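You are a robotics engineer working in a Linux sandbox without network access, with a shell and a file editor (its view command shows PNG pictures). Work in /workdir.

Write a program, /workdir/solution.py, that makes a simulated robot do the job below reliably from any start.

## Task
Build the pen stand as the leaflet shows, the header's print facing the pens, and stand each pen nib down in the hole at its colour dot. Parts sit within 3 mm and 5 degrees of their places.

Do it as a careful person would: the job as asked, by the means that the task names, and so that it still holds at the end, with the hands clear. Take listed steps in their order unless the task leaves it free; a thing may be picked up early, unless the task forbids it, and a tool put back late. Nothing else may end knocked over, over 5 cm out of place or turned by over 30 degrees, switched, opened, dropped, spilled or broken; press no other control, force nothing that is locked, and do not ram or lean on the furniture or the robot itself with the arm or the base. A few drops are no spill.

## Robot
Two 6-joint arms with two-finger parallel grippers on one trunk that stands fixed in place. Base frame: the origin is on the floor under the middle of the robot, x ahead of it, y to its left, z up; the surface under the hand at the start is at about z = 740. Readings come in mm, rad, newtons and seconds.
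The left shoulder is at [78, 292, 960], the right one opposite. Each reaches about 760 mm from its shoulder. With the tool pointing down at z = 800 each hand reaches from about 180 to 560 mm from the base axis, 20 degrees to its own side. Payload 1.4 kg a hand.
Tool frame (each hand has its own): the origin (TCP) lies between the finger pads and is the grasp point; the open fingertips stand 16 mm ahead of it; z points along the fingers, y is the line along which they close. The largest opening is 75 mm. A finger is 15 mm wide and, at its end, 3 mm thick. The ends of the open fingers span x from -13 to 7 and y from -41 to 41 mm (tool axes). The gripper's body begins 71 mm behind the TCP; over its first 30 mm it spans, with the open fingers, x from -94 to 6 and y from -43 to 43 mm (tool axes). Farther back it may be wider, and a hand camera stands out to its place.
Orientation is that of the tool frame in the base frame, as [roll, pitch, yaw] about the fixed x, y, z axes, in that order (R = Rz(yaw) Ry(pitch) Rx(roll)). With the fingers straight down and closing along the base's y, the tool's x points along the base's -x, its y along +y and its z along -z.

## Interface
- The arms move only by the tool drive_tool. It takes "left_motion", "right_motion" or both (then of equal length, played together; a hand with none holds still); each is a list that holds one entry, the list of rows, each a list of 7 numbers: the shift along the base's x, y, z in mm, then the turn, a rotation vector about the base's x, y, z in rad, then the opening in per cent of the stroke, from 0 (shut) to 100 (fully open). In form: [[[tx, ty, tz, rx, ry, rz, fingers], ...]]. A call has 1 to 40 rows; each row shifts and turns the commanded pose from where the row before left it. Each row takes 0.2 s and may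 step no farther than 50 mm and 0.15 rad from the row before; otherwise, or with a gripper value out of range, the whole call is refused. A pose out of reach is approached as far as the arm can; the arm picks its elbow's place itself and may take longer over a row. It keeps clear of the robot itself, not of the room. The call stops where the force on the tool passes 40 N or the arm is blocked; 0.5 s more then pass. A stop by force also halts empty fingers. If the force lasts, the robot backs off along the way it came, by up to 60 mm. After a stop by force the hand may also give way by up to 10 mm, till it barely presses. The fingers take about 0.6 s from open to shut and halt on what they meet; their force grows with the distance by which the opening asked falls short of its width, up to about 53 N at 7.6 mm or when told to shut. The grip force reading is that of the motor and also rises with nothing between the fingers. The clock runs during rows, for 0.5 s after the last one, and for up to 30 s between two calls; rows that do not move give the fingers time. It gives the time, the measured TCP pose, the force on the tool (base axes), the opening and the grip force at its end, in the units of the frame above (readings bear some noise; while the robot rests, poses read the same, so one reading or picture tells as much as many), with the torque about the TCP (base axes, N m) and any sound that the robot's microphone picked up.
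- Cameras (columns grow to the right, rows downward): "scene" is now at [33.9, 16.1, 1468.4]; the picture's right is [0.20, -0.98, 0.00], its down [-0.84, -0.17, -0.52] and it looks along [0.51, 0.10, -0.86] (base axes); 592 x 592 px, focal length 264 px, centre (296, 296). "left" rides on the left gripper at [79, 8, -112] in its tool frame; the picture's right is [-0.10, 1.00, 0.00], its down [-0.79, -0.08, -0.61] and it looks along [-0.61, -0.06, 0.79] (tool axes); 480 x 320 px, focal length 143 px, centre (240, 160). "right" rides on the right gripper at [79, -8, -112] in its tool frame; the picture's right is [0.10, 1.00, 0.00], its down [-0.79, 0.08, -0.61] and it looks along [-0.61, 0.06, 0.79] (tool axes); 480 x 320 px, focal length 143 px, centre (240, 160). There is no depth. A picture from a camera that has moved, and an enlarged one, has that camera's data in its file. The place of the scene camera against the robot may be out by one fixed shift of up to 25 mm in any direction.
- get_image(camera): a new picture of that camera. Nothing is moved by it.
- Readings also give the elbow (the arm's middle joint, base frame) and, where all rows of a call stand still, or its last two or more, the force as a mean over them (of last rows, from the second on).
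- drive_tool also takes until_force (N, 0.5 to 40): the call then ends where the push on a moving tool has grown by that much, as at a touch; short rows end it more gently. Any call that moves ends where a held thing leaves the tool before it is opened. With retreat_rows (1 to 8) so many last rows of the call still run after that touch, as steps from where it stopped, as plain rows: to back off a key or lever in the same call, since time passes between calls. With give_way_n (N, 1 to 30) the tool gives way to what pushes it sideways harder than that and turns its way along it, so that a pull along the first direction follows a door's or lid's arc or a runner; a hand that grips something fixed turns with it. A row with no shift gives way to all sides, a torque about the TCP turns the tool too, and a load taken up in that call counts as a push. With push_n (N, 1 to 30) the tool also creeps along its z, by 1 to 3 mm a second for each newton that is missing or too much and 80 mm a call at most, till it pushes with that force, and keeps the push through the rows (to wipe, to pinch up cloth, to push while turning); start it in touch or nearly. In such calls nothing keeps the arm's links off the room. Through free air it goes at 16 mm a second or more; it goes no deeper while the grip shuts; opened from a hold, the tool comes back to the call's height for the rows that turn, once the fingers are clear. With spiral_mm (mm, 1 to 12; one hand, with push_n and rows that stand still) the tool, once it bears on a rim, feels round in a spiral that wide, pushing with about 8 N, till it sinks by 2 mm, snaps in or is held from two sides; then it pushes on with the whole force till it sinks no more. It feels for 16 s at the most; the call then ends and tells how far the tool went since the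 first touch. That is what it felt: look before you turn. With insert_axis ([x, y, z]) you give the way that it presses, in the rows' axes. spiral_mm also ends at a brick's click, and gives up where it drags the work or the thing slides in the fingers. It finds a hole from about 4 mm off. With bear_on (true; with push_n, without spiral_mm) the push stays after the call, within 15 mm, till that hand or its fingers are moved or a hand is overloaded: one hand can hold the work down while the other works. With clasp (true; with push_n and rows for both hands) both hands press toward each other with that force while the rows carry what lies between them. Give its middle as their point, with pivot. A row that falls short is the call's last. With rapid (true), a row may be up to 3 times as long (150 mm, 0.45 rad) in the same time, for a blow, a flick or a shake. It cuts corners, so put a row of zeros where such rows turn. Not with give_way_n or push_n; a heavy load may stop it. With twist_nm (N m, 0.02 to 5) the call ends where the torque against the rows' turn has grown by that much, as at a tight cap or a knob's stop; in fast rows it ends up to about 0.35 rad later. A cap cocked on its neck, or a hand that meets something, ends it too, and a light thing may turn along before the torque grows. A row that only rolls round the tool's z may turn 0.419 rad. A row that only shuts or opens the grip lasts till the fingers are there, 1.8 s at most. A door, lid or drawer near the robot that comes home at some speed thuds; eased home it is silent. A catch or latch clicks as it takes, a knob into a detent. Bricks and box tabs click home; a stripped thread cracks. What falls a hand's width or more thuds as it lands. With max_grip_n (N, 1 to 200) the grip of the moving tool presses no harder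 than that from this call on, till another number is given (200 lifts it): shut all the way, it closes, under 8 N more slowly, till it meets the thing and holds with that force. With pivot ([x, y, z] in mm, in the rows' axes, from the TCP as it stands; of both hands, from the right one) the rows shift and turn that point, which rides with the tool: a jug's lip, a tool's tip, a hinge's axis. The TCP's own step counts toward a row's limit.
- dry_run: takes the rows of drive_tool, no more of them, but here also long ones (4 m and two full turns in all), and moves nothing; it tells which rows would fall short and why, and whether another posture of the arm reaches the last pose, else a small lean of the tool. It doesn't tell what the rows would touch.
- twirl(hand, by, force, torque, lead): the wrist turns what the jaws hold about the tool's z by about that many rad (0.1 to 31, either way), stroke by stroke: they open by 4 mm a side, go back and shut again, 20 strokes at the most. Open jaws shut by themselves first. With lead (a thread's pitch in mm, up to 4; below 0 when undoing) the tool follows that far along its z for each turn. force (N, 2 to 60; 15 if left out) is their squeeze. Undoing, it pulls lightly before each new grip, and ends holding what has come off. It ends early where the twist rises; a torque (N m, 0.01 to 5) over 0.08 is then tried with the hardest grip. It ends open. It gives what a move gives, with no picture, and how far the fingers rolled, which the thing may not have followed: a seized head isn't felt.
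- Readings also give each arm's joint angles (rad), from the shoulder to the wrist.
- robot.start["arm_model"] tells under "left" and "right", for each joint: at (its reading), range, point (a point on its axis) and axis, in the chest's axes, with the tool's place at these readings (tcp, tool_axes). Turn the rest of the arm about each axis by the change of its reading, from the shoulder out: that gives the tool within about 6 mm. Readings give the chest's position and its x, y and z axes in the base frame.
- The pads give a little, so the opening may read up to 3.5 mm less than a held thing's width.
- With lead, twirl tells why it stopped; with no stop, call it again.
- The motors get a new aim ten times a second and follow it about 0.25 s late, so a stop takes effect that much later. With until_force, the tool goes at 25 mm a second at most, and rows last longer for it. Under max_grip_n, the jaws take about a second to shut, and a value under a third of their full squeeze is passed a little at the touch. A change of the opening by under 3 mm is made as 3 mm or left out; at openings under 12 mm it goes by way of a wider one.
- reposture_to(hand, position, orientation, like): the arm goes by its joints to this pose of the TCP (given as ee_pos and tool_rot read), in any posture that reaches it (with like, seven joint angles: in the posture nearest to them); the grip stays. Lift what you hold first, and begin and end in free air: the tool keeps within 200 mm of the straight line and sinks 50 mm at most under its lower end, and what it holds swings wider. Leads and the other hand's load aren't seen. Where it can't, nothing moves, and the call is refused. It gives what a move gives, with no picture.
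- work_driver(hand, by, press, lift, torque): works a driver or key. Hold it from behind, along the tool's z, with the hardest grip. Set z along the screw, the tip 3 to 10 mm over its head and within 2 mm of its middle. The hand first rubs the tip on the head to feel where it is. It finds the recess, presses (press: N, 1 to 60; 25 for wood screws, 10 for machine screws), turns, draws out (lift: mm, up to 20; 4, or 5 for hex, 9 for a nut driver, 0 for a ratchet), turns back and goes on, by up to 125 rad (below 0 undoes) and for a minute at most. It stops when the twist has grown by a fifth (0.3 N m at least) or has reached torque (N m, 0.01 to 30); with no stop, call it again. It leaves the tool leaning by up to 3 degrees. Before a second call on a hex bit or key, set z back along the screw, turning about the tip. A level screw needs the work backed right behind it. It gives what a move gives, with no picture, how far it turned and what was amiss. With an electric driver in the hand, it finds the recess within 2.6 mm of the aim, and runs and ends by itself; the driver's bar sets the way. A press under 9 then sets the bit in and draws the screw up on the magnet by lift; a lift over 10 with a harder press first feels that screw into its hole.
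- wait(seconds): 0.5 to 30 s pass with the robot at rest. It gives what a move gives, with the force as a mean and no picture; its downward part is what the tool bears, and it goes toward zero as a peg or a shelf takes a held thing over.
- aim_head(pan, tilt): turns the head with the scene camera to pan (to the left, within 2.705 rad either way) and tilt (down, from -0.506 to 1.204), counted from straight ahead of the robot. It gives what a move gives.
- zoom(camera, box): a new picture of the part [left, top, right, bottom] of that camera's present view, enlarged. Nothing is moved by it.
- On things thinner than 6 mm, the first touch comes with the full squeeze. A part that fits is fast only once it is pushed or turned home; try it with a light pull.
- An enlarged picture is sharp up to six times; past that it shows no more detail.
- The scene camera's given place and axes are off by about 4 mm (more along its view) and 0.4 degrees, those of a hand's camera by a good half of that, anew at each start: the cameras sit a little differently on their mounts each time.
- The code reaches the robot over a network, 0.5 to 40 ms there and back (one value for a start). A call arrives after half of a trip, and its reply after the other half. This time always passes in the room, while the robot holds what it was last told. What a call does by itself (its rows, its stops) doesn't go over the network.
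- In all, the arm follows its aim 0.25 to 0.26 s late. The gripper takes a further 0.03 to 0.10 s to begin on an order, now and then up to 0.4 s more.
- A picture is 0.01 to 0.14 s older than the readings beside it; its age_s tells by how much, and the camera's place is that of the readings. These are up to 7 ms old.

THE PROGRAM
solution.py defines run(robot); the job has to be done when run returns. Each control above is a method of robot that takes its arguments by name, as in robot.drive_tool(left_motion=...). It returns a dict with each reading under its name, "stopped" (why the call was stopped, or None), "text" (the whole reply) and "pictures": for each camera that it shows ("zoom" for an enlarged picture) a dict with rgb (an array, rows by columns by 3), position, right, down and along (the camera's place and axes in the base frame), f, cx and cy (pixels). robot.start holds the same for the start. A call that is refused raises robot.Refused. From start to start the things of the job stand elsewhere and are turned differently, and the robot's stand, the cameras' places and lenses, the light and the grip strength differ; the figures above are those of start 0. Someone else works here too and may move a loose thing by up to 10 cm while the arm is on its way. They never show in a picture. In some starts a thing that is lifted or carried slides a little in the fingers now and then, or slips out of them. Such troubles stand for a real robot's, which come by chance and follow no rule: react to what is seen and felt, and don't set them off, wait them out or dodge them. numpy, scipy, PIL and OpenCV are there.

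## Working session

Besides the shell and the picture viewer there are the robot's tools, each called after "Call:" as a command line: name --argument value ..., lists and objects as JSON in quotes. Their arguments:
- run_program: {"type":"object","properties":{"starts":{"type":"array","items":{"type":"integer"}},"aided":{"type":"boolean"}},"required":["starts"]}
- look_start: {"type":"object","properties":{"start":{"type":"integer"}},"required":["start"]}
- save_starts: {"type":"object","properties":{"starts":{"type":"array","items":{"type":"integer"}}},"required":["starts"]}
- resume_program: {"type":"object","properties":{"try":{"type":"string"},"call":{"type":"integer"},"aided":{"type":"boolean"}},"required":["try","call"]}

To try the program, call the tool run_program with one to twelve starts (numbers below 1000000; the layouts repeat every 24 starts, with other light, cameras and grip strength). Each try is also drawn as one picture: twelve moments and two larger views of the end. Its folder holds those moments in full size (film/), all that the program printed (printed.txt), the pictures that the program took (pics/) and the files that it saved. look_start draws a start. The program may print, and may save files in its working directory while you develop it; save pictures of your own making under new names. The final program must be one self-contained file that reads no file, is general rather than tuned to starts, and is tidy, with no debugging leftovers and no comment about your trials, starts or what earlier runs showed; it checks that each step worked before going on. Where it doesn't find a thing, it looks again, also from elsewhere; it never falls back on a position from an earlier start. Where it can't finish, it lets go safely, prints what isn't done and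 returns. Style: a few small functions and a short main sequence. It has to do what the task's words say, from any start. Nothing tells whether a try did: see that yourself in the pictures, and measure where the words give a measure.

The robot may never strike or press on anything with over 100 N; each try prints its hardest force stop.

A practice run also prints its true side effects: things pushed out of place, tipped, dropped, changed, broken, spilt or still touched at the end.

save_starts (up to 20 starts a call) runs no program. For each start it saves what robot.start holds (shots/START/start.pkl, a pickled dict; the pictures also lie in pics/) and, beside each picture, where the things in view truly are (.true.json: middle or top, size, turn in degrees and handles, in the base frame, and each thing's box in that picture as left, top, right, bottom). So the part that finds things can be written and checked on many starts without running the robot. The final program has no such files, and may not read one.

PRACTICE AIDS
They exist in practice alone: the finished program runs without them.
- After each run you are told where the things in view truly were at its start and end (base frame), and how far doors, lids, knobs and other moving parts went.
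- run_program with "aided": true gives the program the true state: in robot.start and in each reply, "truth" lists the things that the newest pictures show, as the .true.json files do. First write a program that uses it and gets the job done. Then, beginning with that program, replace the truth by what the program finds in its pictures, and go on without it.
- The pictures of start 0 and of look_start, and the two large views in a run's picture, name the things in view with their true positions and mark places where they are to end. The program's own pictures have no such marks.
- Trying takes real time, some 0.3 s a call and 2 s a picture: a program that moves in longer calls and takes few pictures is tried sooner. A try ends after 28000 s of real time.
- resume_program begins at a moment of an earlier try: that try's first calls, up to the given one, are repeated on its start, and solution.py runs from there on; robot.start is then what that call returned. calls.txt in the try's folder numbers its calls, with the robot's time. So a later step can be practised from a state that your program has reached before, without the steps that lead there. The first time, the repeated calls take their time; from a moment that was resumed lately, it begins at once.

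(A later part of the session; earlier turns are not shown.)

View /workdir/runs/015_start23/film.png

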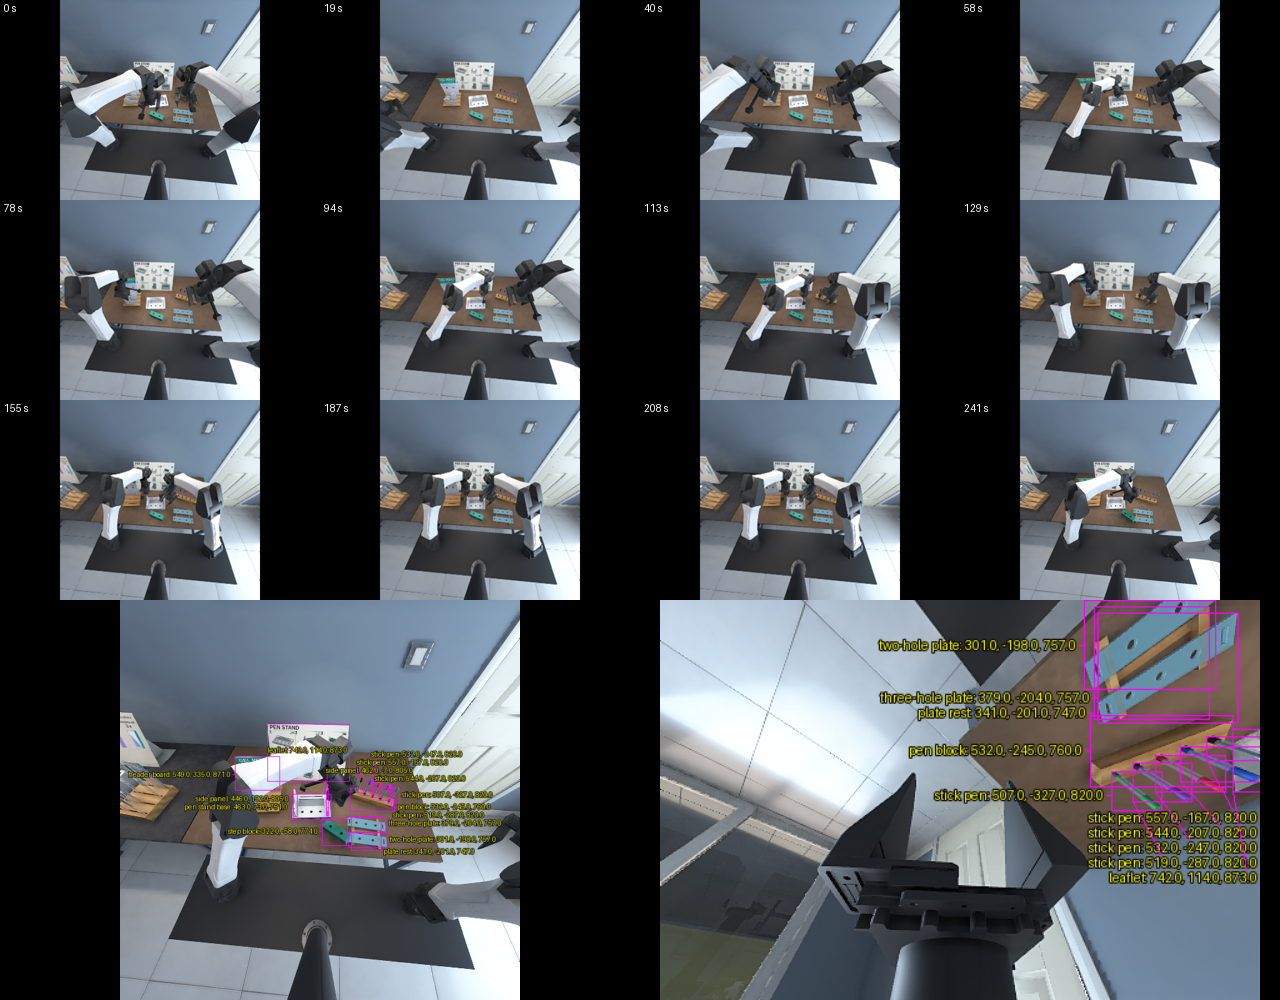

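```bash
cd /workdir; ls; wc -l src/*.py; ls runs | tail -20
```

```text
build.py
fitkin.py
leaf.pkl
lk.py
mont.py
pics
runs
shots
solution.py
src
start0
tab.py
tab.txt
  204 src/arm.py
  176 src/cell.py
   29 src/dbg.py
   55 src/dev.py
  254 src/job.py
  126 src/kin.py
   10 src/log.py
  227 src/plan.py
  226 src/shapes.py
  213 src/shapes_old.py
   49 src/study.py
  205 src/vis.py
  226 src/vis_old.py
 2000 total
008_start16
008_start22
009_start22
010_start14
011_start17
012_start1
012_start12
012_start16
013_start1
013_start12
013_start16
014_start1
014_start12
014_start16
014_start23
015_start1
015_start12
015_start16
015_start17
015_start23
```

```bash
cd /workdir; cat src/job.py
```

```text
# ---------------------------------------------------------------- moving and measuring

def posture(arm, x, y, z, yaw, tilt):
    """Joint readings for a pose that is given for the left side."""
    side = -SIGN[arm.hand]
    return arm.joints(pose((x, side * y, z), rz(side * yaw) @ ry(-tilt) @ DOWN))


def go(cell, arm, q, margin=22, polite=False):
    """Take an arm to joint readings by a free way. The other arm makes room if it has to."""
    other = cell.other(arm)
    beside = np.concatenate(other.solids(other.q, other.width))
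    obstacles = np.concatenate([cell.obstacles(arm.load), beside])
    for least in (margin, margin / 2)[:1 + polite] if arm.room(q, beside) > 25 else ():
        route = find_route(arm, q, obstacles, least)
        log('   route', arm.hand, route and len(route), least, round(arm.room(arm.q, obstacles)), round(arm.room(q, obstacles)))  #DBG
        if route:
            return arm.sweep(route)
    if polite:
        raise Trouble(f'the {arm.name} finds no free way')
    park(cell, other)
    go(cell, arm, q, margin, polite=True)


def park(cell, arm):
    """Take an arm out of the scene camera's view of the table."""
    go(cell, arm, posture(arm, 170, 480, 1010, 0.87, 0), 30, polite=True)


def calibrate(cell, arm):
    """Find how a hand's camera sits against the fingers, and how far the arm's readings are out."""
    go(cell, arm, posture(arm, 290, 200, 1060, -0.2, 0.25), 45)
    fingers = list(arm.fingers.values())
    view = cell.shoot(arm.camera, np.vstack([apply(f.T, f.shape.samples[:, :3]) for f in fingers]))
    fit = Fit([arm.camera], []).add(view, *fingers)
    snap(cell, fit); log('mount', p6(inv(arm.mount) @ arm.camera.local))  #DBG
    fit.keep()
    things = [t for t in cell.things if t is not cell.block]
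    view = cell.shoot(arm.camera, corners(*things))
    fit = Fit([arm], cell.scene()).add(view, *things)
    snap(cell, fit)  #DBG
    if fit.support(*things) < 0.35:
        fit.undo()
        raise Trouble(f'the camera of the {arm.name} does not show the table as expected')
    fit.keep()
    log('bias', arm.hand, np.degrees(arm.bias[:6]), arm.bias[6:])  #DBG


def measure(cell, arms, *groups, around=None):
    """Look at groups of things, and make sure that the first of each is about where it is thought to be."""
    for group in groups:
        held = group[0].parent in cell.arms
        group[0].loosen(*((0.4, 0.4) if held else (0.5, (0.05, 0.05, 0.2))))
    fit = look(cell, arms, *groups, around=around)
    for group in groups:
        if fit.support(group[0]) < 0.3:
            fit.undo()
            raise Trouble(f'the {group[0].name} is not where it was')
    fit.keep()


def offset(A, B, points):
    """How far the points lie apart in two poses, sideways and in height."""
    d = apply(A, points) - apply(B, points)
    return norm(d[:, :2]).max(), np.abs(d[:, 2]).max()


def lower(arm, T):
    """Lower the tool to T; where it meets a rim it feels round in growing circles. Tells whether it got there."""
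    arm.slide(T, 3, SHAKE)
    for radius in (1.5, 3):
        log('    lower', p6(inv(T) @ arm.T), round(arm.T[2, 3] - T[2, 3], 1))  #DBG
        if arm.T[2, 3] - T[2, 3] > 2.7:
            arm.trace([pose(radius * rz(a)[0]) @ T for a in np.arange(14) * np.pi / 7] + [T], SHAKE)
    return arm.T[2, 3] - T[2, 3] <= 2.7


def take_hold(cell, arm, thing, grasp, opening):
    """Bring the open fingers round a thing, looking on the way, and shut them."""
    holder = cell.group(thing.parent or thing)
    arm.grip(opening)
    go(cell, arm, arm.joints(thing.T @ grasp @ back(BACK)))
    for distance in (14, 0):
        measure(cell, [arm], holder, around=apply(thing.T @ grasp, box(*[(-60, 60)] * 3).corners) if not distance else None)
        if distance:
            arm.settle(thing.T @ grasp @ back(distance), 2)
    if thing in cell.parts:
        arm.settle(thing.T @ grasp, 1.3, tries=3)
    else:
        arm.settle(thing.T @ grasp @ back(7), 0.8)
        if not lower(arm, up(-1.5) @ thing.T @ grasp):
            raise Trouble(f'the fingers do not get round the rim of the {thing.name}')
    log('   at grasp', p6(inv(thing.T @ grasp) @ arm.T))  #DBG
    arm.grip(0)
    log('   width', thing.name, arm.width)  #DBG
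    if not arm.holds(thing):
        raise Trouble(f'the fingers missed the {thing.name}')


def let_go(arm, opening):
    arm.relax()
    arm.grip(opening)
    arm.load = None
    arm.slide(arm.T @ back(BACK), 7, SHAKE)


# ---------------------------------------------------------------- the steps of the job

def slide(cell, thing, goal):
    """Pinch a thing's rim and slide it over the table, stroke by stroke."""
    marks = rect(0, 0, 150, 150, 0)
    for _ in range(5):
        if offset(thing.T, goal, marks)[0] < 6:
            return
        way = plan_glide(cell, thing, goal)
        stroke = way is not None and plan_stroke(cell, thing, way)
        if not stroke:
            break
        arm, grasp, n = stroke
        log('STROKE', thing.name, arm.hand, p6(grasp), n, len(way), p6(way[n - 1]))  #DBG
        take_hold(cell, arm, thing, grasp, thing.width + (WIDE if thing is cell.base else 5))
        arm.trace(way[:n] @ grasp, SHAKE)
        for attempt in range(3):
            T = arm.T @ inv(grasp)
            thing.local, thing.doubt = flat(*T[:2, 3], yaw_of(T)), on_table(4, 3) + spread(0.5, 0.3)
            measure(cell, [arm], cell.group(thing))
            log('   slid', p6(inv(way[n - 1]) @ thing.T))  #DBG
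            if attempt == 2 or n < len(way) or offset(thing.T, goal, marks)[0] < 3:
                break
            arm.slide(flat(*goal[:2, 3], yaw_of(goal)) @ inv(flat(*thing.T[:2, 3], yaw_of(thing.T))) @ arm.intended(), 4, SHAKE)
        let_go(arm, thing.width + (WIDE if thing is cell.base else 5))
        thing.local, thing.doubt = flat(*thing.T[:2, 3], yaw_of(thing.T)), on_table(2, 1)
        measure(cell, [arm], cell.group(thing))
    raise Trouble(f'the {thing.name} cannot be slid to where it is needed')


def pick(cell, part, goal):
    """Take a part out of its holder, with a grip that also suits its goal."""
    plan = plan_transfer(cell, part, goal)
    if not plan:
        raise Trouble(f'no hand can take the {part.name} to its place')
    arm = plan.arm
    log('PICK', part.name, arm.hand, round(plan.ease, 2), p6(plan.before), plan.openings)  #DBG
    take_hold(cell, arm, part, plan.before, plan.openings[0])
    part.parent, part.local, arm.load, arm.plan = arm, inv(plan.after), part, plan
    part.doubt = spread(2, (2, 2, 0) if part in cell.pens else 2)
    arm.settle(up(part.lift) @ arm.T, 4, pace=5, tries=2)
    return arm


def watch(cell, arm, part, goal):
    """Put the idle hand's camera where it sees a part go in."""
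    for q in plan_watch(cell, arm, part, goal):
        with contextlib.suppress(Trouble):
            return q is arm.q or go(cell, arm, q, polite=True)


def seat(cell, arm, part):
    """Bring a held part over its slots by sight and lower it into them."""
    def tool(height):
        return up(height) @ cell.base.T @ part.place @ inv(part.local)

    def check(height):
        measure(cell, cell.arms, cell.group(cell.base), [part])
        log('   part off', height, p6(inv(up(height) @ cell.base.T @ part.place) @ part.T), 'in hand', p6(part.local @ arm.plan.after))  #DBG
        return offset(part.T, up(height) @ cell.base.T @ part.place, part.guides)

    hover = part.depth + 4
    check(part.approach[2, 3])
    for attempt in range(4):
        for n in range(4):
            arm.settle(tool(hover + 3 * (n == 0)), 1.2 if n == 0 else 0.6, apply(part.local, part.guides), pace=5, tries=3)
            if check(hover)[0] < 0.7 and n:
                break
        heights = np.linspace(part.depth - 5, part.fall - 2, 2 + part.depth // 30)
        if all(lower(arm, tool(height)) for height in heights):
            aside, above = check(0)
            if aside < 2.5 and above < part.fall + 2:
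                return
        arm.slide(tool(hover + 3), 4, SHAKE)
        part.loosen(2, (2, 2, 0) if part in cell.pens else 2)
        check(hover)
    raise Trouble(f'the {part.name} does not go in')


def insert(cell, part):
    """Put a part into the stand, and see that it sits there."""
    arm = pick(cell, part, cell.base.T @ part.place)
    measure(cell, [arm], [part])
    log('   in hand', p6(part.local @ arm.plan.after), arm.width)  #DBG
    go(cell, arm, arm.joints(cell.base.T @ part.place @ part.approach @ inv(part.local)))
    watch(cell, cell.other(arm), part, cell.base.T @ part.place)
    part.loosen(1.5, (1.5, 1.5, 0) if part in cell.pens else 1.5)
    seat(cell, arm, part)
    part.attach(cell.base)
    let_go(arm, arm.plan.openings[1])
    part.local, part.doubt = part.place, spread((0.7, 0.7, 2), (1.5, 1.5, 0 if part in cell.pens else 0.5))
    measure(cell, cell.arms, cell.group(cell.base))
    log('SEATED', part.name, p6(inv(part.place) @ part.local))  #DBG
    if max(offset(part.local, part.place, part.guides)) > 2.7:
        log('NOT HOME')  #DBG


def put_aside(cell, part, goal):
    """Set a part down on the table."""
    arm = pick(cell, part, goal)
    go(cell, arm, arm.joints(up(part.lift) @ goal @ inv(part.local)))
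    measure(cell, [arm], [part])
    arm.settle(up(8) @ goal @ inv(part.local), 2)
    arm.slide(up(-2) @ goal @ inv(part.local), 3, SHAKE)
    part.parent, part.local, part.doubt = None, goal, on_table(3, 2)
    let_go(arm, arm.plan.openings[1])
    measure(cell, [arm], [part])


def match_pens(cell):
    """Give each pen the hole whose dot has its colour, and put the pens in the leaflet's order: the back row first."""
    for arm in cell.arms:
        park(cell, arm)
    spots = [(cell.header, (x, -1.5, 115), 5) for x in BACK_HOLES] + [(cell.base, (x, -70, 11), 3) for x in FRONT_HOLES]
    spots = [apply(thing.T, np.add(p, [r * np.array([np.cos(a), 0, np.sin(a)]) for a in range(12)])) for thing, p, r in spots]
    caps = [apply(pen.T, [(0, 0, z) for z in range(124, 143, 2)]) for pen in cell.pens]
    dots, tints = ([view.colour(points) for view in [cell.shoot(cell.eye, np.vstack(sets))] for points in sets] for sets in (spots, caps))
    log('dots', np.round(dots).tolist(), 'caps', np.round(tints).tolist())  #DBG
    cost = norm(np.array([chroma(c) for c in dots])[:, None] - [chroma(c) for c in tints])
    order, holes = linear_sum_assignment(cost)[1], [(pen.place, pen.depth) for pen in cell.pens]
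    log('order', order, cost.round(2).tolist())  #DBG
    cell.pens = [cell.pens[k] for k in order]
    for pen, (pen.place, pen.depth) in zip(cell.pens, holes):
        pass


def run(robot):
    cell = Cell(robot)
    for arm in cell.arms:
        park(cell, arm)
    survey(cell)
    for arm in cell.arms:
        calibrate(cell, arm)
    spot, wait = plan_layout(cell)
    if wait is not None:
        put_aside(cell, cell.block, wait)
    slide(cell, cell.base, spot)
    for part in cell.parts[:6]:
        if part is cell.header:
            slide(cell, cell.rack, plan_rack(cell)[1])
        insert(cell, part)
    match_pens(cell)
    for pen in cell.pens:
        insert(cell, pen)
    for arm in cell.arms:
        park(cell, arm)
```

```bash
cd /workdir; cat src/arm.py
```

```text
# ---------------------------------------------------------------- the arms

STROKE = 75.0
SHAKE, STICKING = 1.9, np.radians([0.1, 0.45, -0.45, 0.25, 0.4, 0.2])
LEVERS = np.array([450, 450, 380, 280, 220, 150])
ROOM = Shape(box((0, 1000), (-900, 900), (600, TABLE)), box((-100, 162), (-430, 430), (860, 895)), box((-60, 50), (-50, 50), (895, 1500)),
             box((0, 1000), (690, 900), (600, 1100)), box((0, 1000), (-900, -690), (600, 1100))).at(np.eye(4))


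class Trouble(Exception):
    """A step went wrong and has to be begun again."""


def eased(n):
    t = np.arange(1, n + 1) / n
    return t * t * (3 - 2 * t)


def row_between(A, B):
    return np.r_[B[:3, 3] - A[:3, 3], rotvec(B[:3, :3] @ A[:3, :3].T)]


class Arm(Body):
    """An arm. As a body it is the tool where it truly stands: the readings, put right by six joint offsets and a shift."""

    def __init__(self, robot, hand):
        super().__init__(np.eye(4), palm_shape(-SIGN[hand]), name=hand + ' hand')
        self.robot, self.hand, self.load, self.q, self.opening = robot, hand, None, None, STROKE
        self.bias, self.doubt = np.zeros(9), np.diag(np.r_[np.radians([0.8, 0.5, 0.8, 2.5, 2.2, 2.5]), 15, 13, 4] ** 2)
        self.fingers = {side: Body(np.eye(4), finger_shape(side), self) for side in (-1, 1)}
        self.links = [Body(np.eye(4), shape) for shape in LINKS]
        self.read(robot.start)
        self.aim, self.trim = self.reading, np.zeros(6)
        self.mount = inv(self.reading) @ camera_pose(robot.start['pictures'][hand])
        self.camera = Body(self.mount, parent=self, name=hand, doubt=spread((1.5, 1.5, 3.5), 0.1))

    def bodies(self):
        return [self, *self.fingers.values(), *self.links]

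    def frames(self, q):
        return pose(self.bias[6:]) @ link_frames(self.hand, q + self.bias[:6])

    def joints(self, T):
        """The joint readings at which the tool truly stands at T."""
        return ik(self.hand, pose(-self.bias[6:]) @ T) - self.bias[:6]

    def read(self, reply):
        self.reading = pose(reply[self.hand + '_ee_pos'], Rot.from_euler('xyz', reply[self.hand + '_tool_rot']).as_matrix())
        self.width, q = reply[self.hand + '_gripper_width'], ik(self.hand, self.reading)
        moved = 0 if self.q is None else norm((q - self.q) * LEVERS)
        self.doubt[:6, :6] += np.eye(6) * np.radians(1) ** 2 * (moved / 8000 + 0.004 * min(moved / 3, 1))
        self.assume(q)

    def assume(self, q):
        """Put the arm's bodies where these joint readings have them."""
        self.q = q
        *links, _, self.local = self.frames(q)
        for body, T in zip(self.links, links):
            body.local = T
        for side, finger in self.fingers.items():
            finger.local = pose((0, side * self.width / 2, 0))

    def slopes(self):
        """How the tool moves, in its own axes, with each of the nine errors."""
        T = self.frames(self.q)[-1]
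        turns = [twist(inv(T) @ self.frames(self.q + dq)[-1]) * 1e4 for dq in np.eye(6) / 1e4]
        return np.column_stack(turns + [np.r_[axis, 0, 0, 0] for axis in T[:3, :3]])

    def root(self):
        return self.slopes() @ np.linalg.cholesky(self.doubt)

    def learn(self, z, cov):
        L, J = np.linalg.cholesky(self.doubt), self.slopes()
        self.bias = self.bias + L @ z
        self.bias += L @ np.linalg.pinv(J @ L) @ twist(inv(self.frames(self.q)[-1]) @ self.local)
        self.doubt = L @ cov @ L.T
        self.assume(self.q)

    def solids(self, q, opening):
        """The solids of the fingers, of the palm and of the links."""
        *links, _, T = self.frames(q)
        fingers = [f.shape.at(T @ pose((0, side * opening / 2, 0))) for side, f in self.fingers.items()]
        return np.concatenate(fingers), self.shape.at(T), np.concatenate([s.at(L) for s, L in zip(LINKS, links)])

    def room(self, q, obstacles):
        """How much room the arm and its load have at these joint readings."""
        fingers, palm, links = self.solids(q, self.width)
        hand = [fingers, palm] + ([self.load.shape.at(self.frames(q)[-1] @ self.load.local)] if self.load else [])
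        return min(gap(np.concatenate(hand + [links[1:]]), obstacles, 60), gap(np.concatenate(hand), links[:2], 60))

    def play(self, path):
        """Drive through poses that are given as readings."""
        for start in range(0, len(path), 40):
            poses = [self.aim] + path[start:start + 40]
            rows = [[*map(float, row_between(A, B)), self.opening / STROKE * 100] for A, B in zip(poses, poses[1:])]
            reply = self.robot.drive_tool(**{self.hand + '_motion': [rows]})
            self.read(reply)
            self.aim = poses[-1]
            why = reply['stopped'] or next((reply[key] for key in reply if 'out of reach' in key), None)
            if why:
                self.aim = self.reading
                raise Trouble(f'the {self.name} stopped: {why}')

    def sweep(self, route):
        """Move through joint readings, easing into each of them."""
        path = []
        for a, b in zip([ik(self.hand, self.aim)] + route, route):
            for n in itertools.count(2 + int(norm((b - a) * LEVERS) / 60)):
                poses = [fk(self.hand, a + t * (b - a)) for t in (0, *eased(n))]
                steps = np.array([row_between(A, B) for A, B in zip(poses, poses[1:])])
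                if norm(steps[:, :3]).max() < 42 and norm(steps[:, 3:]).max() < 0.135:
                    break
            path += poses[1:]
        self.trim = np.zeros(6)
        self.play(path)

    def command(self, T, shake=0):
        """The pose to ask for so that the tool comes to T."""
        q = self.joints(T)
        if slack(q) < 0.015:
            raise Trouble(f'the {self.name} cannot reach there')
        return fk(self.hand, (q + self.trim + shake * STICKING).clip(LOW + 0.004, HIGH - 0.004))

    def intended(self):
        """The true pose that the tool is aiming at."""
        return self.frames(ik(self.hand, self.aim) - self.trim)[-1]

    def trace(self, poses, shake=0):
        """Move through true poses. Small shakes of the joints, which die away at the end, free them from their friction."""
        shakes = shake * np.r_[np.ones(len(poses)), 1, 0.9, 0.8, 0.7, 0.6, 0][:None if shake else len(poses)]
        shakes[::2] *= -1
        self.play([self.command(T, k) for T, k in zip([*poses] + [poses[-1]] * 6, shakes)])

    def slide(self, T, pace=10, shake=0):
        """Move straight to T by so many mm a row."""
        start = self.intended()
        step = row_between(start, T)
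        self.trace([blend(start, T, t) for t in eased(1 + int(max(norm(step[:3]), 300 * norm(step[3:])) / pace + 0.6))], shake)

    def settle(self, T, within, points=((0, 0, 16),), pace=10, tries=4):
        """Bring the tool to T until the given points, which ride with it, are within so many mm of their places."""
        for _ in range(tries):
            self.slide(T, pace, SHAKE)
            error = norm(apply(self.T, points) - apply(T, points)).max()
            log('    settle', self.hand, p6(inv(T) @ self.T), round(error, 1), np.degrees(self.trim))  #DBG
            if error < within:
                return
            self.trim = (self.trim + 0.55 * (self.joints(T) - self.q)).clip(-0.03, 0.03)

    def grip(self, opening):
        self.opening = min(opening, STROKE)
        self.play([self.aim])

    def holds(self, thing):
        return max(0.6, thing.width - 4.5) < self.width < thing.width + 3

    def relax(self):
        """Aim at the pose that the tool has, so that it presses on nothing."""
        self.slide(self.T)


def find_route(arm, goal, obstacles, margin=22):
    """Joint readings that lead the arm to a goal in straight stretches: two random trees, then shortcuts. Or None."""
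    ends = [(q, arm.room(q, obstacles) - 2) for q in (arm.q, goal)]

    def advance(a, b):
        length, t = norm((b - a) * LEVERS) + 1e-6, 0
        while t < 1:
            q = a + t * (b - a)
            spare = arm.room(q, obstacles) - min([margin] + [room + 0.12 * norm((q - end) * LEVERS) for end, room in ends])
            if spare < 0:
                return max(0, t - 25 / length)
            t += (7 + spare) / length
        return 1

    def grow(tree, target):
        way = min(tree, key=lambda w: norm((w[-1] - target) * LEVERS))
        t = advance(way[-1], target)
        if t > 0:
            tree.append(way + [way[-1] + t * (target - way[-1])])
        return t

    rng, trees = np.random.default_rng(), ([[arm.q]], [[goal]])
    route = [arm.q, goal] if advance(arm.q, goal) == 1 else None
    for i in range(0 if route else 700):
        around = trees[i % 2][rng.integers(len(trees[i % 2]))][-1]
        target = (around + rng.normal(size=6) / LEVERS * rng.uniform(20, 140)).clip(LOW + 0.06, HIGH - 0.06)
        if grow(trees[i % 2], target) and grow(trees[1 - i % 2], trees[i % 2][-1][-1]) == 1:
            route = trees[0][-1] + trees[1][-1][-2::-1]
            break
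    if not route:
        return None
    for _ in range(12 if len(route) > 2 else 0):
        i, (s, t) = rng.integers(1, len(route) - 1), rng.uniform(0.2, 1, 2)
        a, b = route[i] + s * (route[i - 1] - route[i]), route[i] + t * (route[i + 1] - route[i])
        if advance(a, b) == 1:
            route[i:i + 1] = [a, b]
    stops = [0]
    while stops[-1] < len(route) - 1:
        here = stops[-1]
        stops.append(next(k for k in range(len(route) - 1, here, -1) if k == here + 1 or advance(route[here], route[k]) == 1))
    return [route[k] for k in stops[1:]]
```

```bash
cd /workdir; cat src/cell.py
```

```text
# ---------------------------------------------------------------- the things and how they are seen

WHITE, GREEN, BLUE, WOOD = (200, 203, 210), (60, 145, 130), (92, 132, 152), (150, 112, 72)
TABLE_TOP = np.array(rect(450, 0, 560, 1000, TABLE) + rect(800, 0, 0, 600, 1010))
HALF_TURNS = np.stack([flat(0, 0, a, 0) for a in (0, np.pi)])
ALL_TURNS = np.stack([flat(0, 0, a, 0) for a in np.arange(24) * np.pi / 12])


def grasps(points, turns, tilts, middle, depths=(16,)):
    """Tool poses in a thing's frame, and their merits: upright and near the middle is best.

    The fingertips reach past the point by the depth.
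    """
    options = list(itertools.product(np.array(points, float), np.radians(turns), np.radians(tilts), depths))
    return (np.stack([pose(p, rz(turn) @ ry(-tilt) @ DOWN) @ pose((0, 0, depth - 16)) for p, turn, tilt, depth in options]),
            np.array([depth / 200 - abs(tilt) / 8 - norm(p[:2] - middle) / 500 for p, _, tilt, depth in options]))


class Thing(Body):
    """Something on the table, with its colour and the ways to grip it across its width."""

    def __init__(self, name, shape, tint, local=np.eye(4), parent=None, width=0, grips=(None, None), turns=HALF_TURNS[:1]):
        super().__init__(local, shape, parent, name)
        self.tint, self.width, (self.grasps, self.merits), self.turns = tint, width, grips, turns


class Part(Thing):
    """A thing that goes into the stand.

    It is lifted by lift to clear its holder, and comes to its place in the base's frame from the given approach.
    Over the last stretch, depth, its guides are in their slots; the very last bit, fall, it may slide by itself.
    """

    def __init__(self, *args, place, guides, lift, approach, depth, fall=0, **kw):
        super().__init__(*args, **kw)
        self.place, self.guides, self.lift, self.approach = place, np.array(guides, float), lift, pose(approach)
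        self.depth, self.fall = depth, fall


def make_things():
    """The things of the job, the parts in the leaflet's order, each in the holder that it comes in."""
    rims = [((x, 55, 22), 0) for x in (-40, 0, 40)] + [((x, 18, 22), 90) for x in (-82, 82)]
    rims = [grasps([p], (turn, turn + 180), range(-30, 31, 10), (0, 0), (6,)) for p, turn in rims]
    base = Thing('base', base_shape(), WHITE, width=31, grips=[np.concatenate(v) for v in zip(*rims)])
    rim = grasps([(x, -74, 26) for x in (-12, 8, 28)], (0, 180), range(-30, 31, 10), (0, -74), (8,))
    rack = Thing('rack', slab(170, 170, 26, 1), WOOD, width=22, grips=rim)
    rest, tray = Thing('plate rest', rest_shape(), WOOD), Thing('pen block', slab(220, 50, 40, 1), WOOD)
    grips = grasps([(0, 28, 102), (0, 28, 110), (0, 28, 116), (0, 14, 96), (0, 42, 96)], (90, -90), range(-45, 46, 9), (0, 12))
    panels = [Part(name + ' side panel', panel_shape(), WHITE, local, rack, 5, grips, place=pose((x, -10, 7)),
                   guides=[(0, -40, 0), (0, 40, 0)], lift=32, approach=(0, 0, 34), depth=15)
              for name, local, x in (('right', flat(8, -60, np.pi / 2, 11), 80), ('left', flat(8, -5, -np.pi / 2, 11), -80))]
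    grips = grasps([(x, 0, 32) for x in (0, 20, -20, 40, -40)], (0,), range(-60, 61, 10), (0, 0))
    block = Part('step block', block_shape(), GREEN, np.eye(4), None, 42, grips, HALF_TURNS, place=pose((0, 18, 14)),
                 guides=rect(0, 0, 132, 42, 0), lift=25, approach=(0, 0, 122), depth=8)
    points = [(x, 0, z) for x in (0, 30, -30, 60, -60) for z in (222, 205, 190)] + [(x, 0, z) for x in (-62, 62) for z in (165, 135, 105)]
    header = Part('header', header_shape(), WHITE, pose((0, 54.5, 11), rx(-0.04)), rack, 3, grasps(points, (0, 180), range(-90, 91, 10), (0, 0)),
                  place=pose((0, 56, 7)), guides=[(-60, 0, 0), (60, 0, 0)], lift=24, approach=(0, 10, 29), depth=15)
    grips = grasps([(s * x, 0, 3) for s in (1, -1) for x in (10, 35, 58, 68, 74, 80)], (0,), range(-60, 61, 5), (0, 0), (1.5, 3.5, 6))
    plates = [Part(name + ' plate', plate_shape(holes), BLUE, pose((0, y, 14)), rest, 46, grips, HALF_TURNS, place=pose(place),
                   guides=[(-80, 0, 0), (80, 0, 0)], lift=25, approach=(0, -12, 28), depth=10, fall=4)
              for name, holes, y, place in (('front', FRONT_HOLES, 40, (0, -38, 72)), ('back', BACK_HOLES, -40, (0, 18, 114)))]
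    grips, holes = grasps([(0, 0, 132)], (0,), range(0, 71, 10), (0, 0)), [(x, 18, 40) for x in BACK_HOLES] + [(x, -38, 6) for x in FRONT_HOLES]
    pens = [Part('pen', pen_shape(), None, pose((x, 0, 6)), tray, 11, grips, ALL_TURNS, place=pose(hole), guides=[(0, 0, 0), (0, 0, 60)],
                 lift=50, approach=(0, 0, 98), depth=80 if hole[1] > 0 else 72, fall=4) for x, hole in zip(SPARE_HOLES, holes)]
    return [base, rack, rest, tray, Thing('leaflet', leaflet_shape(), WHITE), *panels, block, header, *plates, *pens]


def chroma(rgb):
    return (np.array(rgb) + 12) / (np.sum(rgb) + 36)


def on_table(shift, turn):
    return spread((shift, shift, 0), (0, 0, turn))


class Cell:
    """The robot and everything round it, as far as it is known."""

    def __init__(self, robot):
        self.robot, self.things, self.arms = robot, make_things(), [Arm(robot, hand) for hand in SIGN]
        self.base, self.rack, self.rest, self.tray, self.leaflet, *self.parts = self.things
        self.block, self.header, self.pens = self.parts[2], self.parts[3], self.parts[6:]
        self.lenses, T = robot.start['pictures'], camera_pose(robot.start['pictures']['scene'])
        self.head = Body(pose(T[:3, 3]), doubt=spread((0, 0, 14), (0.4, 0.4, 0)))
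        self.eye = Body(pose(R=T[:3, :3]), parent=self.head, name='scene')

    def group(self, thing):
        return [thing] + [t for t in self.things if t.parent is thing]

    def scene(self):
        return self.things + [b for arm in self.arms for b in arm.bodies()]

    def other(self, arm):
        return self.arms[arm is self.arms[0]]

    def obstacles(self, *but):
        return np.concatenate([ROOM, solids_of([t for t in self.things if t not in but])])

    def shoot(self, camera, points, pad=8):
        """An enlarged picture of the given points."""
        whole = View(self.lenses[camera.name], camera)
        uv = whole.project(points).clip(0, whole.size)
        half = np.maximum(np.ptp(uv, axis=0) / 2 + pad, 40)
        half = np.minimum((half / whole.size).max(), 0.5) * whole.size
        middle = ((uv.min(0) + uv.max(0)) / 2).clip(half, whole.size - half)
        reply = self.robot.zoom(camera=camera.name, box=[round(v) for v in (*(middle - half), *(middle + half))])
        pic, = reply['pictures'].values()
        if camera is not self.eye:
            camera.parent.assume(ik(camera.name, camera_pose(pic) @ inv(camera.parent.mount)))
        return View(pic, camera)


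def corners(*bodies):
    return solids_of(bodies)[:, :16].reshape(-1, 3)


def likeness(view, thing, scene):
    """How well the picture's colour at a thing agrees with the thing's own, from 0 to 1."""
    colour = view.colour(apply(thing.T, np.vstack([s.spots for s in thing.shape.solids])), scene, thing)
    return np.exp(-(norm(chroma(colour) - chroma(thing.tint)) / 0.14) ** 2)


def best_pose(cell, thing, view, poses, scene):
    """Try a thing, with what it holds, in each of the poses, and leave it in the one that fits the picture best."""
    group, ranked = cell.group(thing), []
    for thing.local in poses:
        thing.doubt = on_table(7, 4)
        fit = Fit([cell.head, thing], scene + group).add(view, *group)
        colour = np.mean([likeness(view, t, scene + group) for t in group if t.tint is not None])
        ranked.append((fit.support(*group) * (0.4 + 0.6 * colour), len(ranked), thing.local))
        fit.undo()
    score, _, thing.local = max(ranked)
    log('find', thing.name, np.round(sorted(r[0] for r in ranked)[::-1][:4], 2), p6(thing.T))  #DBG
    return score


def find(cell, thing, table, scene):
    """Search the whole table for a thing. Gives a close view of it."""
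    if best_pose(cell, thing, table, scan_table(table, cell.group(thing), [np.eye(4)]), scene) > 0.45:
        view = cell.shoot(cell.eye, corners(*cell.group(thing)))
        if best_pose(cell, thing, view, thing.local @ HALF_TURNS, scene) > 0.45:
            return view
    raise Trouble(f'the {thing.name} is not to be seen')


def survey(cell):
    """Find everything, and set the scene camera right by the things' known sizes and the level table."""
    table, views, found = cell.shoot(cell.eye, TABLE_TOP), {}, []
    for thing in cell.things:
        if thing.parent is None:
            views[thing] = find(cell, thing, table, found)
            found += cell.group(thing)
    del views[cell.leaflet]
    for part in cell.parts:
        if part.parent:
            part.doubt = spread((1, 1, 0.2), 1.5) if part in cell.pens else spread((1, 1, 0.2), (1 if part is cell.header else 0.2, 0.2, 0.7))
    fit = Fit([cell.head, *views, *(p for p in cell.parts if p.parent)], cell.things)
    for thing, view in views.items():
        for member in cell.group(thing):
            fit.add(view, member)
    fit.keep()
    log('survey', p6(cell.head.T), np.round([fit.support(t) for t in cell.things], 2))  #DBG
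    cell.head.doubt, cell.rack.home = spread(0, 0), cell.rack.T


def look(cell, arms, *groups, around=None):
    """Measure groups of things, and with them the arms, in new pictures from the scene camera and the hands' cameras."""
    things = [t for group in groups for t in group]
    views = [cell.shoot(camera, corners(*things) if around is None else around) for camera in [cell.eye] + [arm.camera for arm in arms]]
    fit = Fit([*arms, *things], cell.scene())
    for group, view in itertools.product(groups, views):
        fit.add(view, *group)
    snap(cell, fit)  #DBG
    return fit
```

```bash
cd /workdir; cat src/plan.py
```

```text
# ---------------------------------------------------------------- choosing grips, viewpoints and places

BACK, WIDE, AWAY = 45, 24, pose((0, 0, -1000))
Transfer = collections.namedtuple('Transfer', 'ease arm number before after openings')


def up(height):
    return pose((0, 0, height))


def back(distance):
    return pose((0, 0, -distance))


def stations(T, grasps, away):
    """The tool's poses round its grips on a thing at T: at them, drawn back from them, and as the thing is taken away."""
    return np.stack([T @ grasps, T @ grasps @ back(BACK), up(away[2, 3] / 2) @ T @ grasps, T @ away @ grasps])


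def fits(arm, qs, opening, obstacles, own=None):
    """Whether the arm has room at each of these joint readings, also from the thing that it grips if that is given."""
    for q in qs:
        fingers, palm, links = arm.solids(q, opening)
        if (gap(fingers, obstacles, 3) < 1.9 or gap(palm, obstacles, 8) < 7 or gap(links[1:], obstacles, 11) < 10
                or own is not None and gap(np.concatenate([palm, links[2:]]), own, 7) < 6):
            return False
    return True


def plan_transfer(cell, part, goal, banned=()):
    """The best way to take a part and put it at a goal, or None.

    Before and after are the tool's poses in the part's frame at the two ends; they differ by a turn that doesn't show.
    """
    obstacles, options = cell.obstacles(part), []
    ends = ((part.T, up(part.lift)), (up(part.fall) @ goal, up(-part.fall) @ part.approach))
    qs = {(arm, k): arm.joints(stations(T, part.turns @ part.grasps[:, None], away))
          for arm in cell.arms for k, (T, away) in enumerate(ends)}
    for arm in cell.arms:
        ease = np.minimum(slack(qs[arm, 0]).min(0)[:, :, None], slack(qs[arm, 1]).min(0)[:, None])
        travel = np.abs(qs[arm, 0][0][:, :, None] - qs[arm, 1][0][:, None]).sum(-1)
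        score = np.minimum(ease, 0.25) + part.merits[:, None, None] - 0.015 * travel
        options += [(score[n], ease[n], arm, *n) for n in zip(*np.nonzero(ease > 0.04)) if (arm, n[0]) not in banned]

    @functools.cache
    def play(arm, g, turn, k):
        """By how much the fingers can open at that end."""
        at, own, widest = qs[arm, k][:, g, turn], part.shape.at(ends[k][0]), 0
        if fits(arm, at[[0, 2, 3]], part.width, obstacles):
            for extra in itertools.takewhile(lambda e: fits(arm, at[:2], min(part.width + e, STROKE), obstacles, own), (10, WIDE, 50)):
                widest = extra
        return widest

    for least, (_, ease, arm, g, i, j) in itertools.product((WIDE, 10), sorted(options, key=lambda option: -option[0])):
        if play(arm, g, j, 1) and play(arm, g, i, 0) >= least:
            openings = part.width + play(arm, g, i, 0), part.width + play(arm, g, j, 1)
            return Transfer(ease, arm, g, part.turns[i] @ part.grasps[g], part.turns[j] @ part.grasps[g], openings)
    return None


def glide(A, B, turn):
    """Poses on the table from A to B, turning by the given angle."""
    n = 2 + int(max(norm(B[:3, 3] - A[:3, 3]) / 6, abs(turn) / 0.05))
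    return np.stack([flat(*(A[:2, 3] + t * (B[:2, 3] - A[:2, 3])), yaw_of(A) + t * turn) for t in np.linspace(0, 1, n)])


def plan_glide(cell, thing, goal):
    """A free way over the table for a thing to a goal, straight or by way of a place to turn at, or None."""
    start, obstacles = thing.T, cell.obstacles(*cell.group(thing))[1:]
    need = min(10, gap(thing.shape.at(start), obstacles) - 1)
    turn = wrap(yaw_of(goal) - yaw_of(start))
    for turn in [turn] + [turn - np.sign(turn) * 2 * np.pi] * int(abs(turn) > 2):
        ways = [glide(start, goal, turn)]
        for dx, dy in sorted(itertools.product(range(-75, 76, 25), repeat=2), key=norm):
            A, B = (flat(*(start[:2, 3] + goal[:2, 3]) / 2 + (dx, dy), yaw_of(T)) for T in (start, goal))
            ways.append(np.concatenate([glide(start, A, 0), glide(A, B, turn), glide(B, goal, 0)]))
        for way in ways:
            if all(gap(thing.shape.at(way[i]), obstacles, 11) >= need for k in (8, 1) for i in range(0, len(way), k)):
                return way
    return None


def plan_stroke(cell, thing, way):
    """The grip that slides a thing farthest along a way, as (arm, grasp, how many of its poses), or None."""
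    obstacles, options, best = cell.obstacles(*cell.group(thing)), [], None
    for arm in cell.arms:
        qs = arm.joints(stations(way[:, None], thing.grasps, up(30)))
        ease = np.minimum.accumulate(slack(qs).min(0))
        options += [(n / len(way) + min(ease[n - 1, g], 0.2) + thing.merits[g], arm, g, qs[:2, :n, g])
                    for g, n in enumerate((ease > 0.06).sum(0)) if n > 1]
    for _, arm, g, qs in sorted(options, key=lambda option: -option[0]):
        owns = (np.concatenate([t.shape.at(T @ inv(thing.T) @ t.T) for t in cell.group(thing)]) for T in way)
        n = next((i for i, own in zip(range(qs.shape[1]), owns) if not fits(arm, qs[:, i], thing.width + WIDE, obstacles, own)), qs.shape[1])
        if n > (best[2] if best else 1):
            best = arm, thing.grasps[g], n
        if n == qs.shape[1]:
            break
    return best


@contextlib.contextmanager
def supposing(cell):
    """Things may be moved about in thought; afterwards they are back where they were."""
    saved = [(thing, thing.parent, thing.local) for thing in cell.things]
    try:
        yield
    finally:
        for thing, thing.parent, thing.local in saved:
            pass


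def plan_rack(cell):
    """Where the rack should stand for the header to be in reach, as (ease, pose). It is moved as little as will do."""
    rack, here, home, best = cell.rack, cell.rack.T, cell.rack.home, (0, None)
    moves = [flat(home[0, 3] - d, home[1, 3], yaw_of(home) + np.radians(a)) for d in (0, 28) for a in (19, -19)]
    with supposing(cell):
        for rack.local in [here] + moves:
            if rack.local is here or gap(rack.shape.at(rack.T), cell.obstacles(*cell.group(rack))[1:]) > 8:
                plan = plan_transfer(cell, cell.header, cell.base.T @ cell.header.place)
                if plan and plan[0] > best[0] + 0.02:
                    best = plan[0], rack.local
                if best[0] > 0.09:
                    break
    return best


def ease_of_building(cell, least):
    """How far from their limits the joints can stay while the parts go into the stand; nought if that is too little."""
    worst = 0.2
    with supposing(cell):
        for part in cell.parts:
            if part.local is AWAY:
                ease = worst
            elif part is cell.header:
                ease, T = plan_rack(cell)
                ease *= 1 if T is cell.rack.local else 0.45
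            else:
                ease = (plan_transfer(cell, part, cell.base.T @ part.place) or [0])[0]
            worst = min(worst, ease)
            if worst < least:
                log('   no plan for', part.name)  #DBG
                return 0
            part.parent, part.local = cell.base, part.place
    return worst


def plan_base(cell):
    """Where the base should stand for the arms to do it all, as (ease, pose)."""
    base, here, best = cell.base, cell.base.T, (0, None)
    others, fixed = cell.obstacles(base)[1:], cell.obstacles(base, cell.block)[len(ROOM):]

    def cost(T):
        away = norm(T[:2, 3] - here[:2, 3]) / 200 + abs(wrap(yaw_of(T) + 1.5)) * 2 + norm((T[:2, 3] - (400, 40)) / (100, 200))
        return away - gap(base.shape.at(T), fixed, 90) / 60 - 0.6 * (T is here)

    spots = [flat(x, y, np.radians(yaw)) for x in range(320, 481, 20) for y in range(-100, 201, 20) for yaw in range(-102, -65, 9)]
    spots = sorted([here] + [T for T in spots if gap(base.shape.at(T), others) > 12], key=cost)
    for n, T in enumerate(spots[:300]):
        with supposing(cell):
            base.local = T
            ease = ease_of_building(cell, best[0] + 0.01)
        log('   layout', p6(T), round(ease, 2))  #DBG
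        if ease and (T is here or plan_glide(cell, base, T) is not None):
            best = ease, T
        if best[0] > max(0.15 - 0.002 * n, 0.03):
            break
    return best


def plan_layout(cell):
    """Where the base should stand, and where the step block should wait if it is in the way."""
    base, block = cell.base, cell.block
    (ease, spot), here = plan_base(cell), block.T
    if ease < 0.05:
        with supposing(cell):
            block.local = AWAY
            better, goal = plan_base(cell)
            if better > ease + 0.03:
                swept = np.concatenate([cell.obstacles()[1:]] + [base.shape.at(T) for T in plan_glide(cell, base, goal)[::-2]])
                waits = [flat(x, y, yaw) for x in range(245, 570, 20) for y in range(-260, 420, 30) for yaw in (-np.pi / 2, 0, 0.8, -0.8)]
                waits.sort(key=lambda T: norm(T[:2, 3] - here[:2, 3]) / 20 - gap(block.shape.at(T), swept, 45))
                waits = [T for T in waits if not hidden(cell.eye.T[:3, 3], apply(T, block.guides), cell.things).any()]
                for wait in waits[:60]:
                    block.local = here
                    with supposing(cell):
                        if gap(block.shape.at(wait), swept) > 12 and plan_transfer(cell, block, wait):
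                            block.local, base.local = wait, goal
                            if ease_of_building(cell, ease + 0.03):
                                return goal, wait
    if spot is None:
        raise Trouble('there is no place for the base from which the arms reach everything')
    return spot, None


def information(cell, camera, part):
    """What an enlarged picture from a camera would tell of a part's pose against the stand."""
    view = View(cell.lenses[camera.name], camera)
    J = np.vstack([Edges(view, b, cell.scene(), [part, camera]).J for b in [part] + cell.group(cell.base)])
    H = 4 * J.T @ J + np.linalg.inv(block_diag(spread(1e3, 1e3), spread(3, 0.5)))
    return H[:6, :6] - H[:6, 6:] @ np.linalg.solve(H[6:, 6:], H[6:, :6])


def plan_watch(cell, arm, part, goal):
    """Joint readings from which an arm's camera best sees how a part, which the other arm holds, stands to its goal."""
    worker, start, options = cell.other(arm), arm.q, [arm.q]
    obstacles = np.concatenate([cell.obstacles(), *worker.solids(worker.q, STROKE), *worker.solids(worker.joints(goal @ inv(part.local)), STROKE)])
    target = apply(up(part.depth) @ goal, part.guides).mean(0)
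    turns = np.stack([rz(roll) @ rx(side) @ ry(0.21) for roll in np.linspace(-1.5, 1.5, 7) for side in (-0.5, 0, 0.5)])
    for bearing, slope, distance in itertools.product(np.radians(range(-150, 151, 25)), np.radians((35, 52, 68)), (240, 320)):
        sight = rz(bearing) @ ry(-slope) @ DOWN
        qs = arm.joints(np.stack([pose(target - distance * sight[:, 2] - R @ arm.mount[:3, 3], R) for R in sight @ turns]))
        qs = sorted(qs[slack(qs) > 0.12], key=lambda q: np.abs(q - start).sum())
        options += list(itertools.islice((q for q in qs[:8] if arm.room(q, obstacles) > 38), 1))
    known = information(cell, cell.eye, part) + information(cell, worker.camera, part) + np.linalg.inv(spread(3, 3))
    levers = [np.hstack([np.eye(3), np.cross(np.eye(3), guide).T])[:2] for guide in part.guides]

    def blur(q):
        arm.assume(q)
        cov = np.linalg.inv(known + information(cell, arm.camera, part))
        arm.assume(start)
        return max(np.trace(A @ cov @ A.T) for A in levers) * (1 + 0.05 * np.abs(q - start).sum() + 0.4 * (q is not start))

    options = sorted(options[int(arm.room(start, obstacles) < 30):], key=blur)
    log('   watch', len(options), [round(blur(q) ** 0.5, 3) for q in options[:3]], options[0] is start)  #DBG
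    return options[:3]
```

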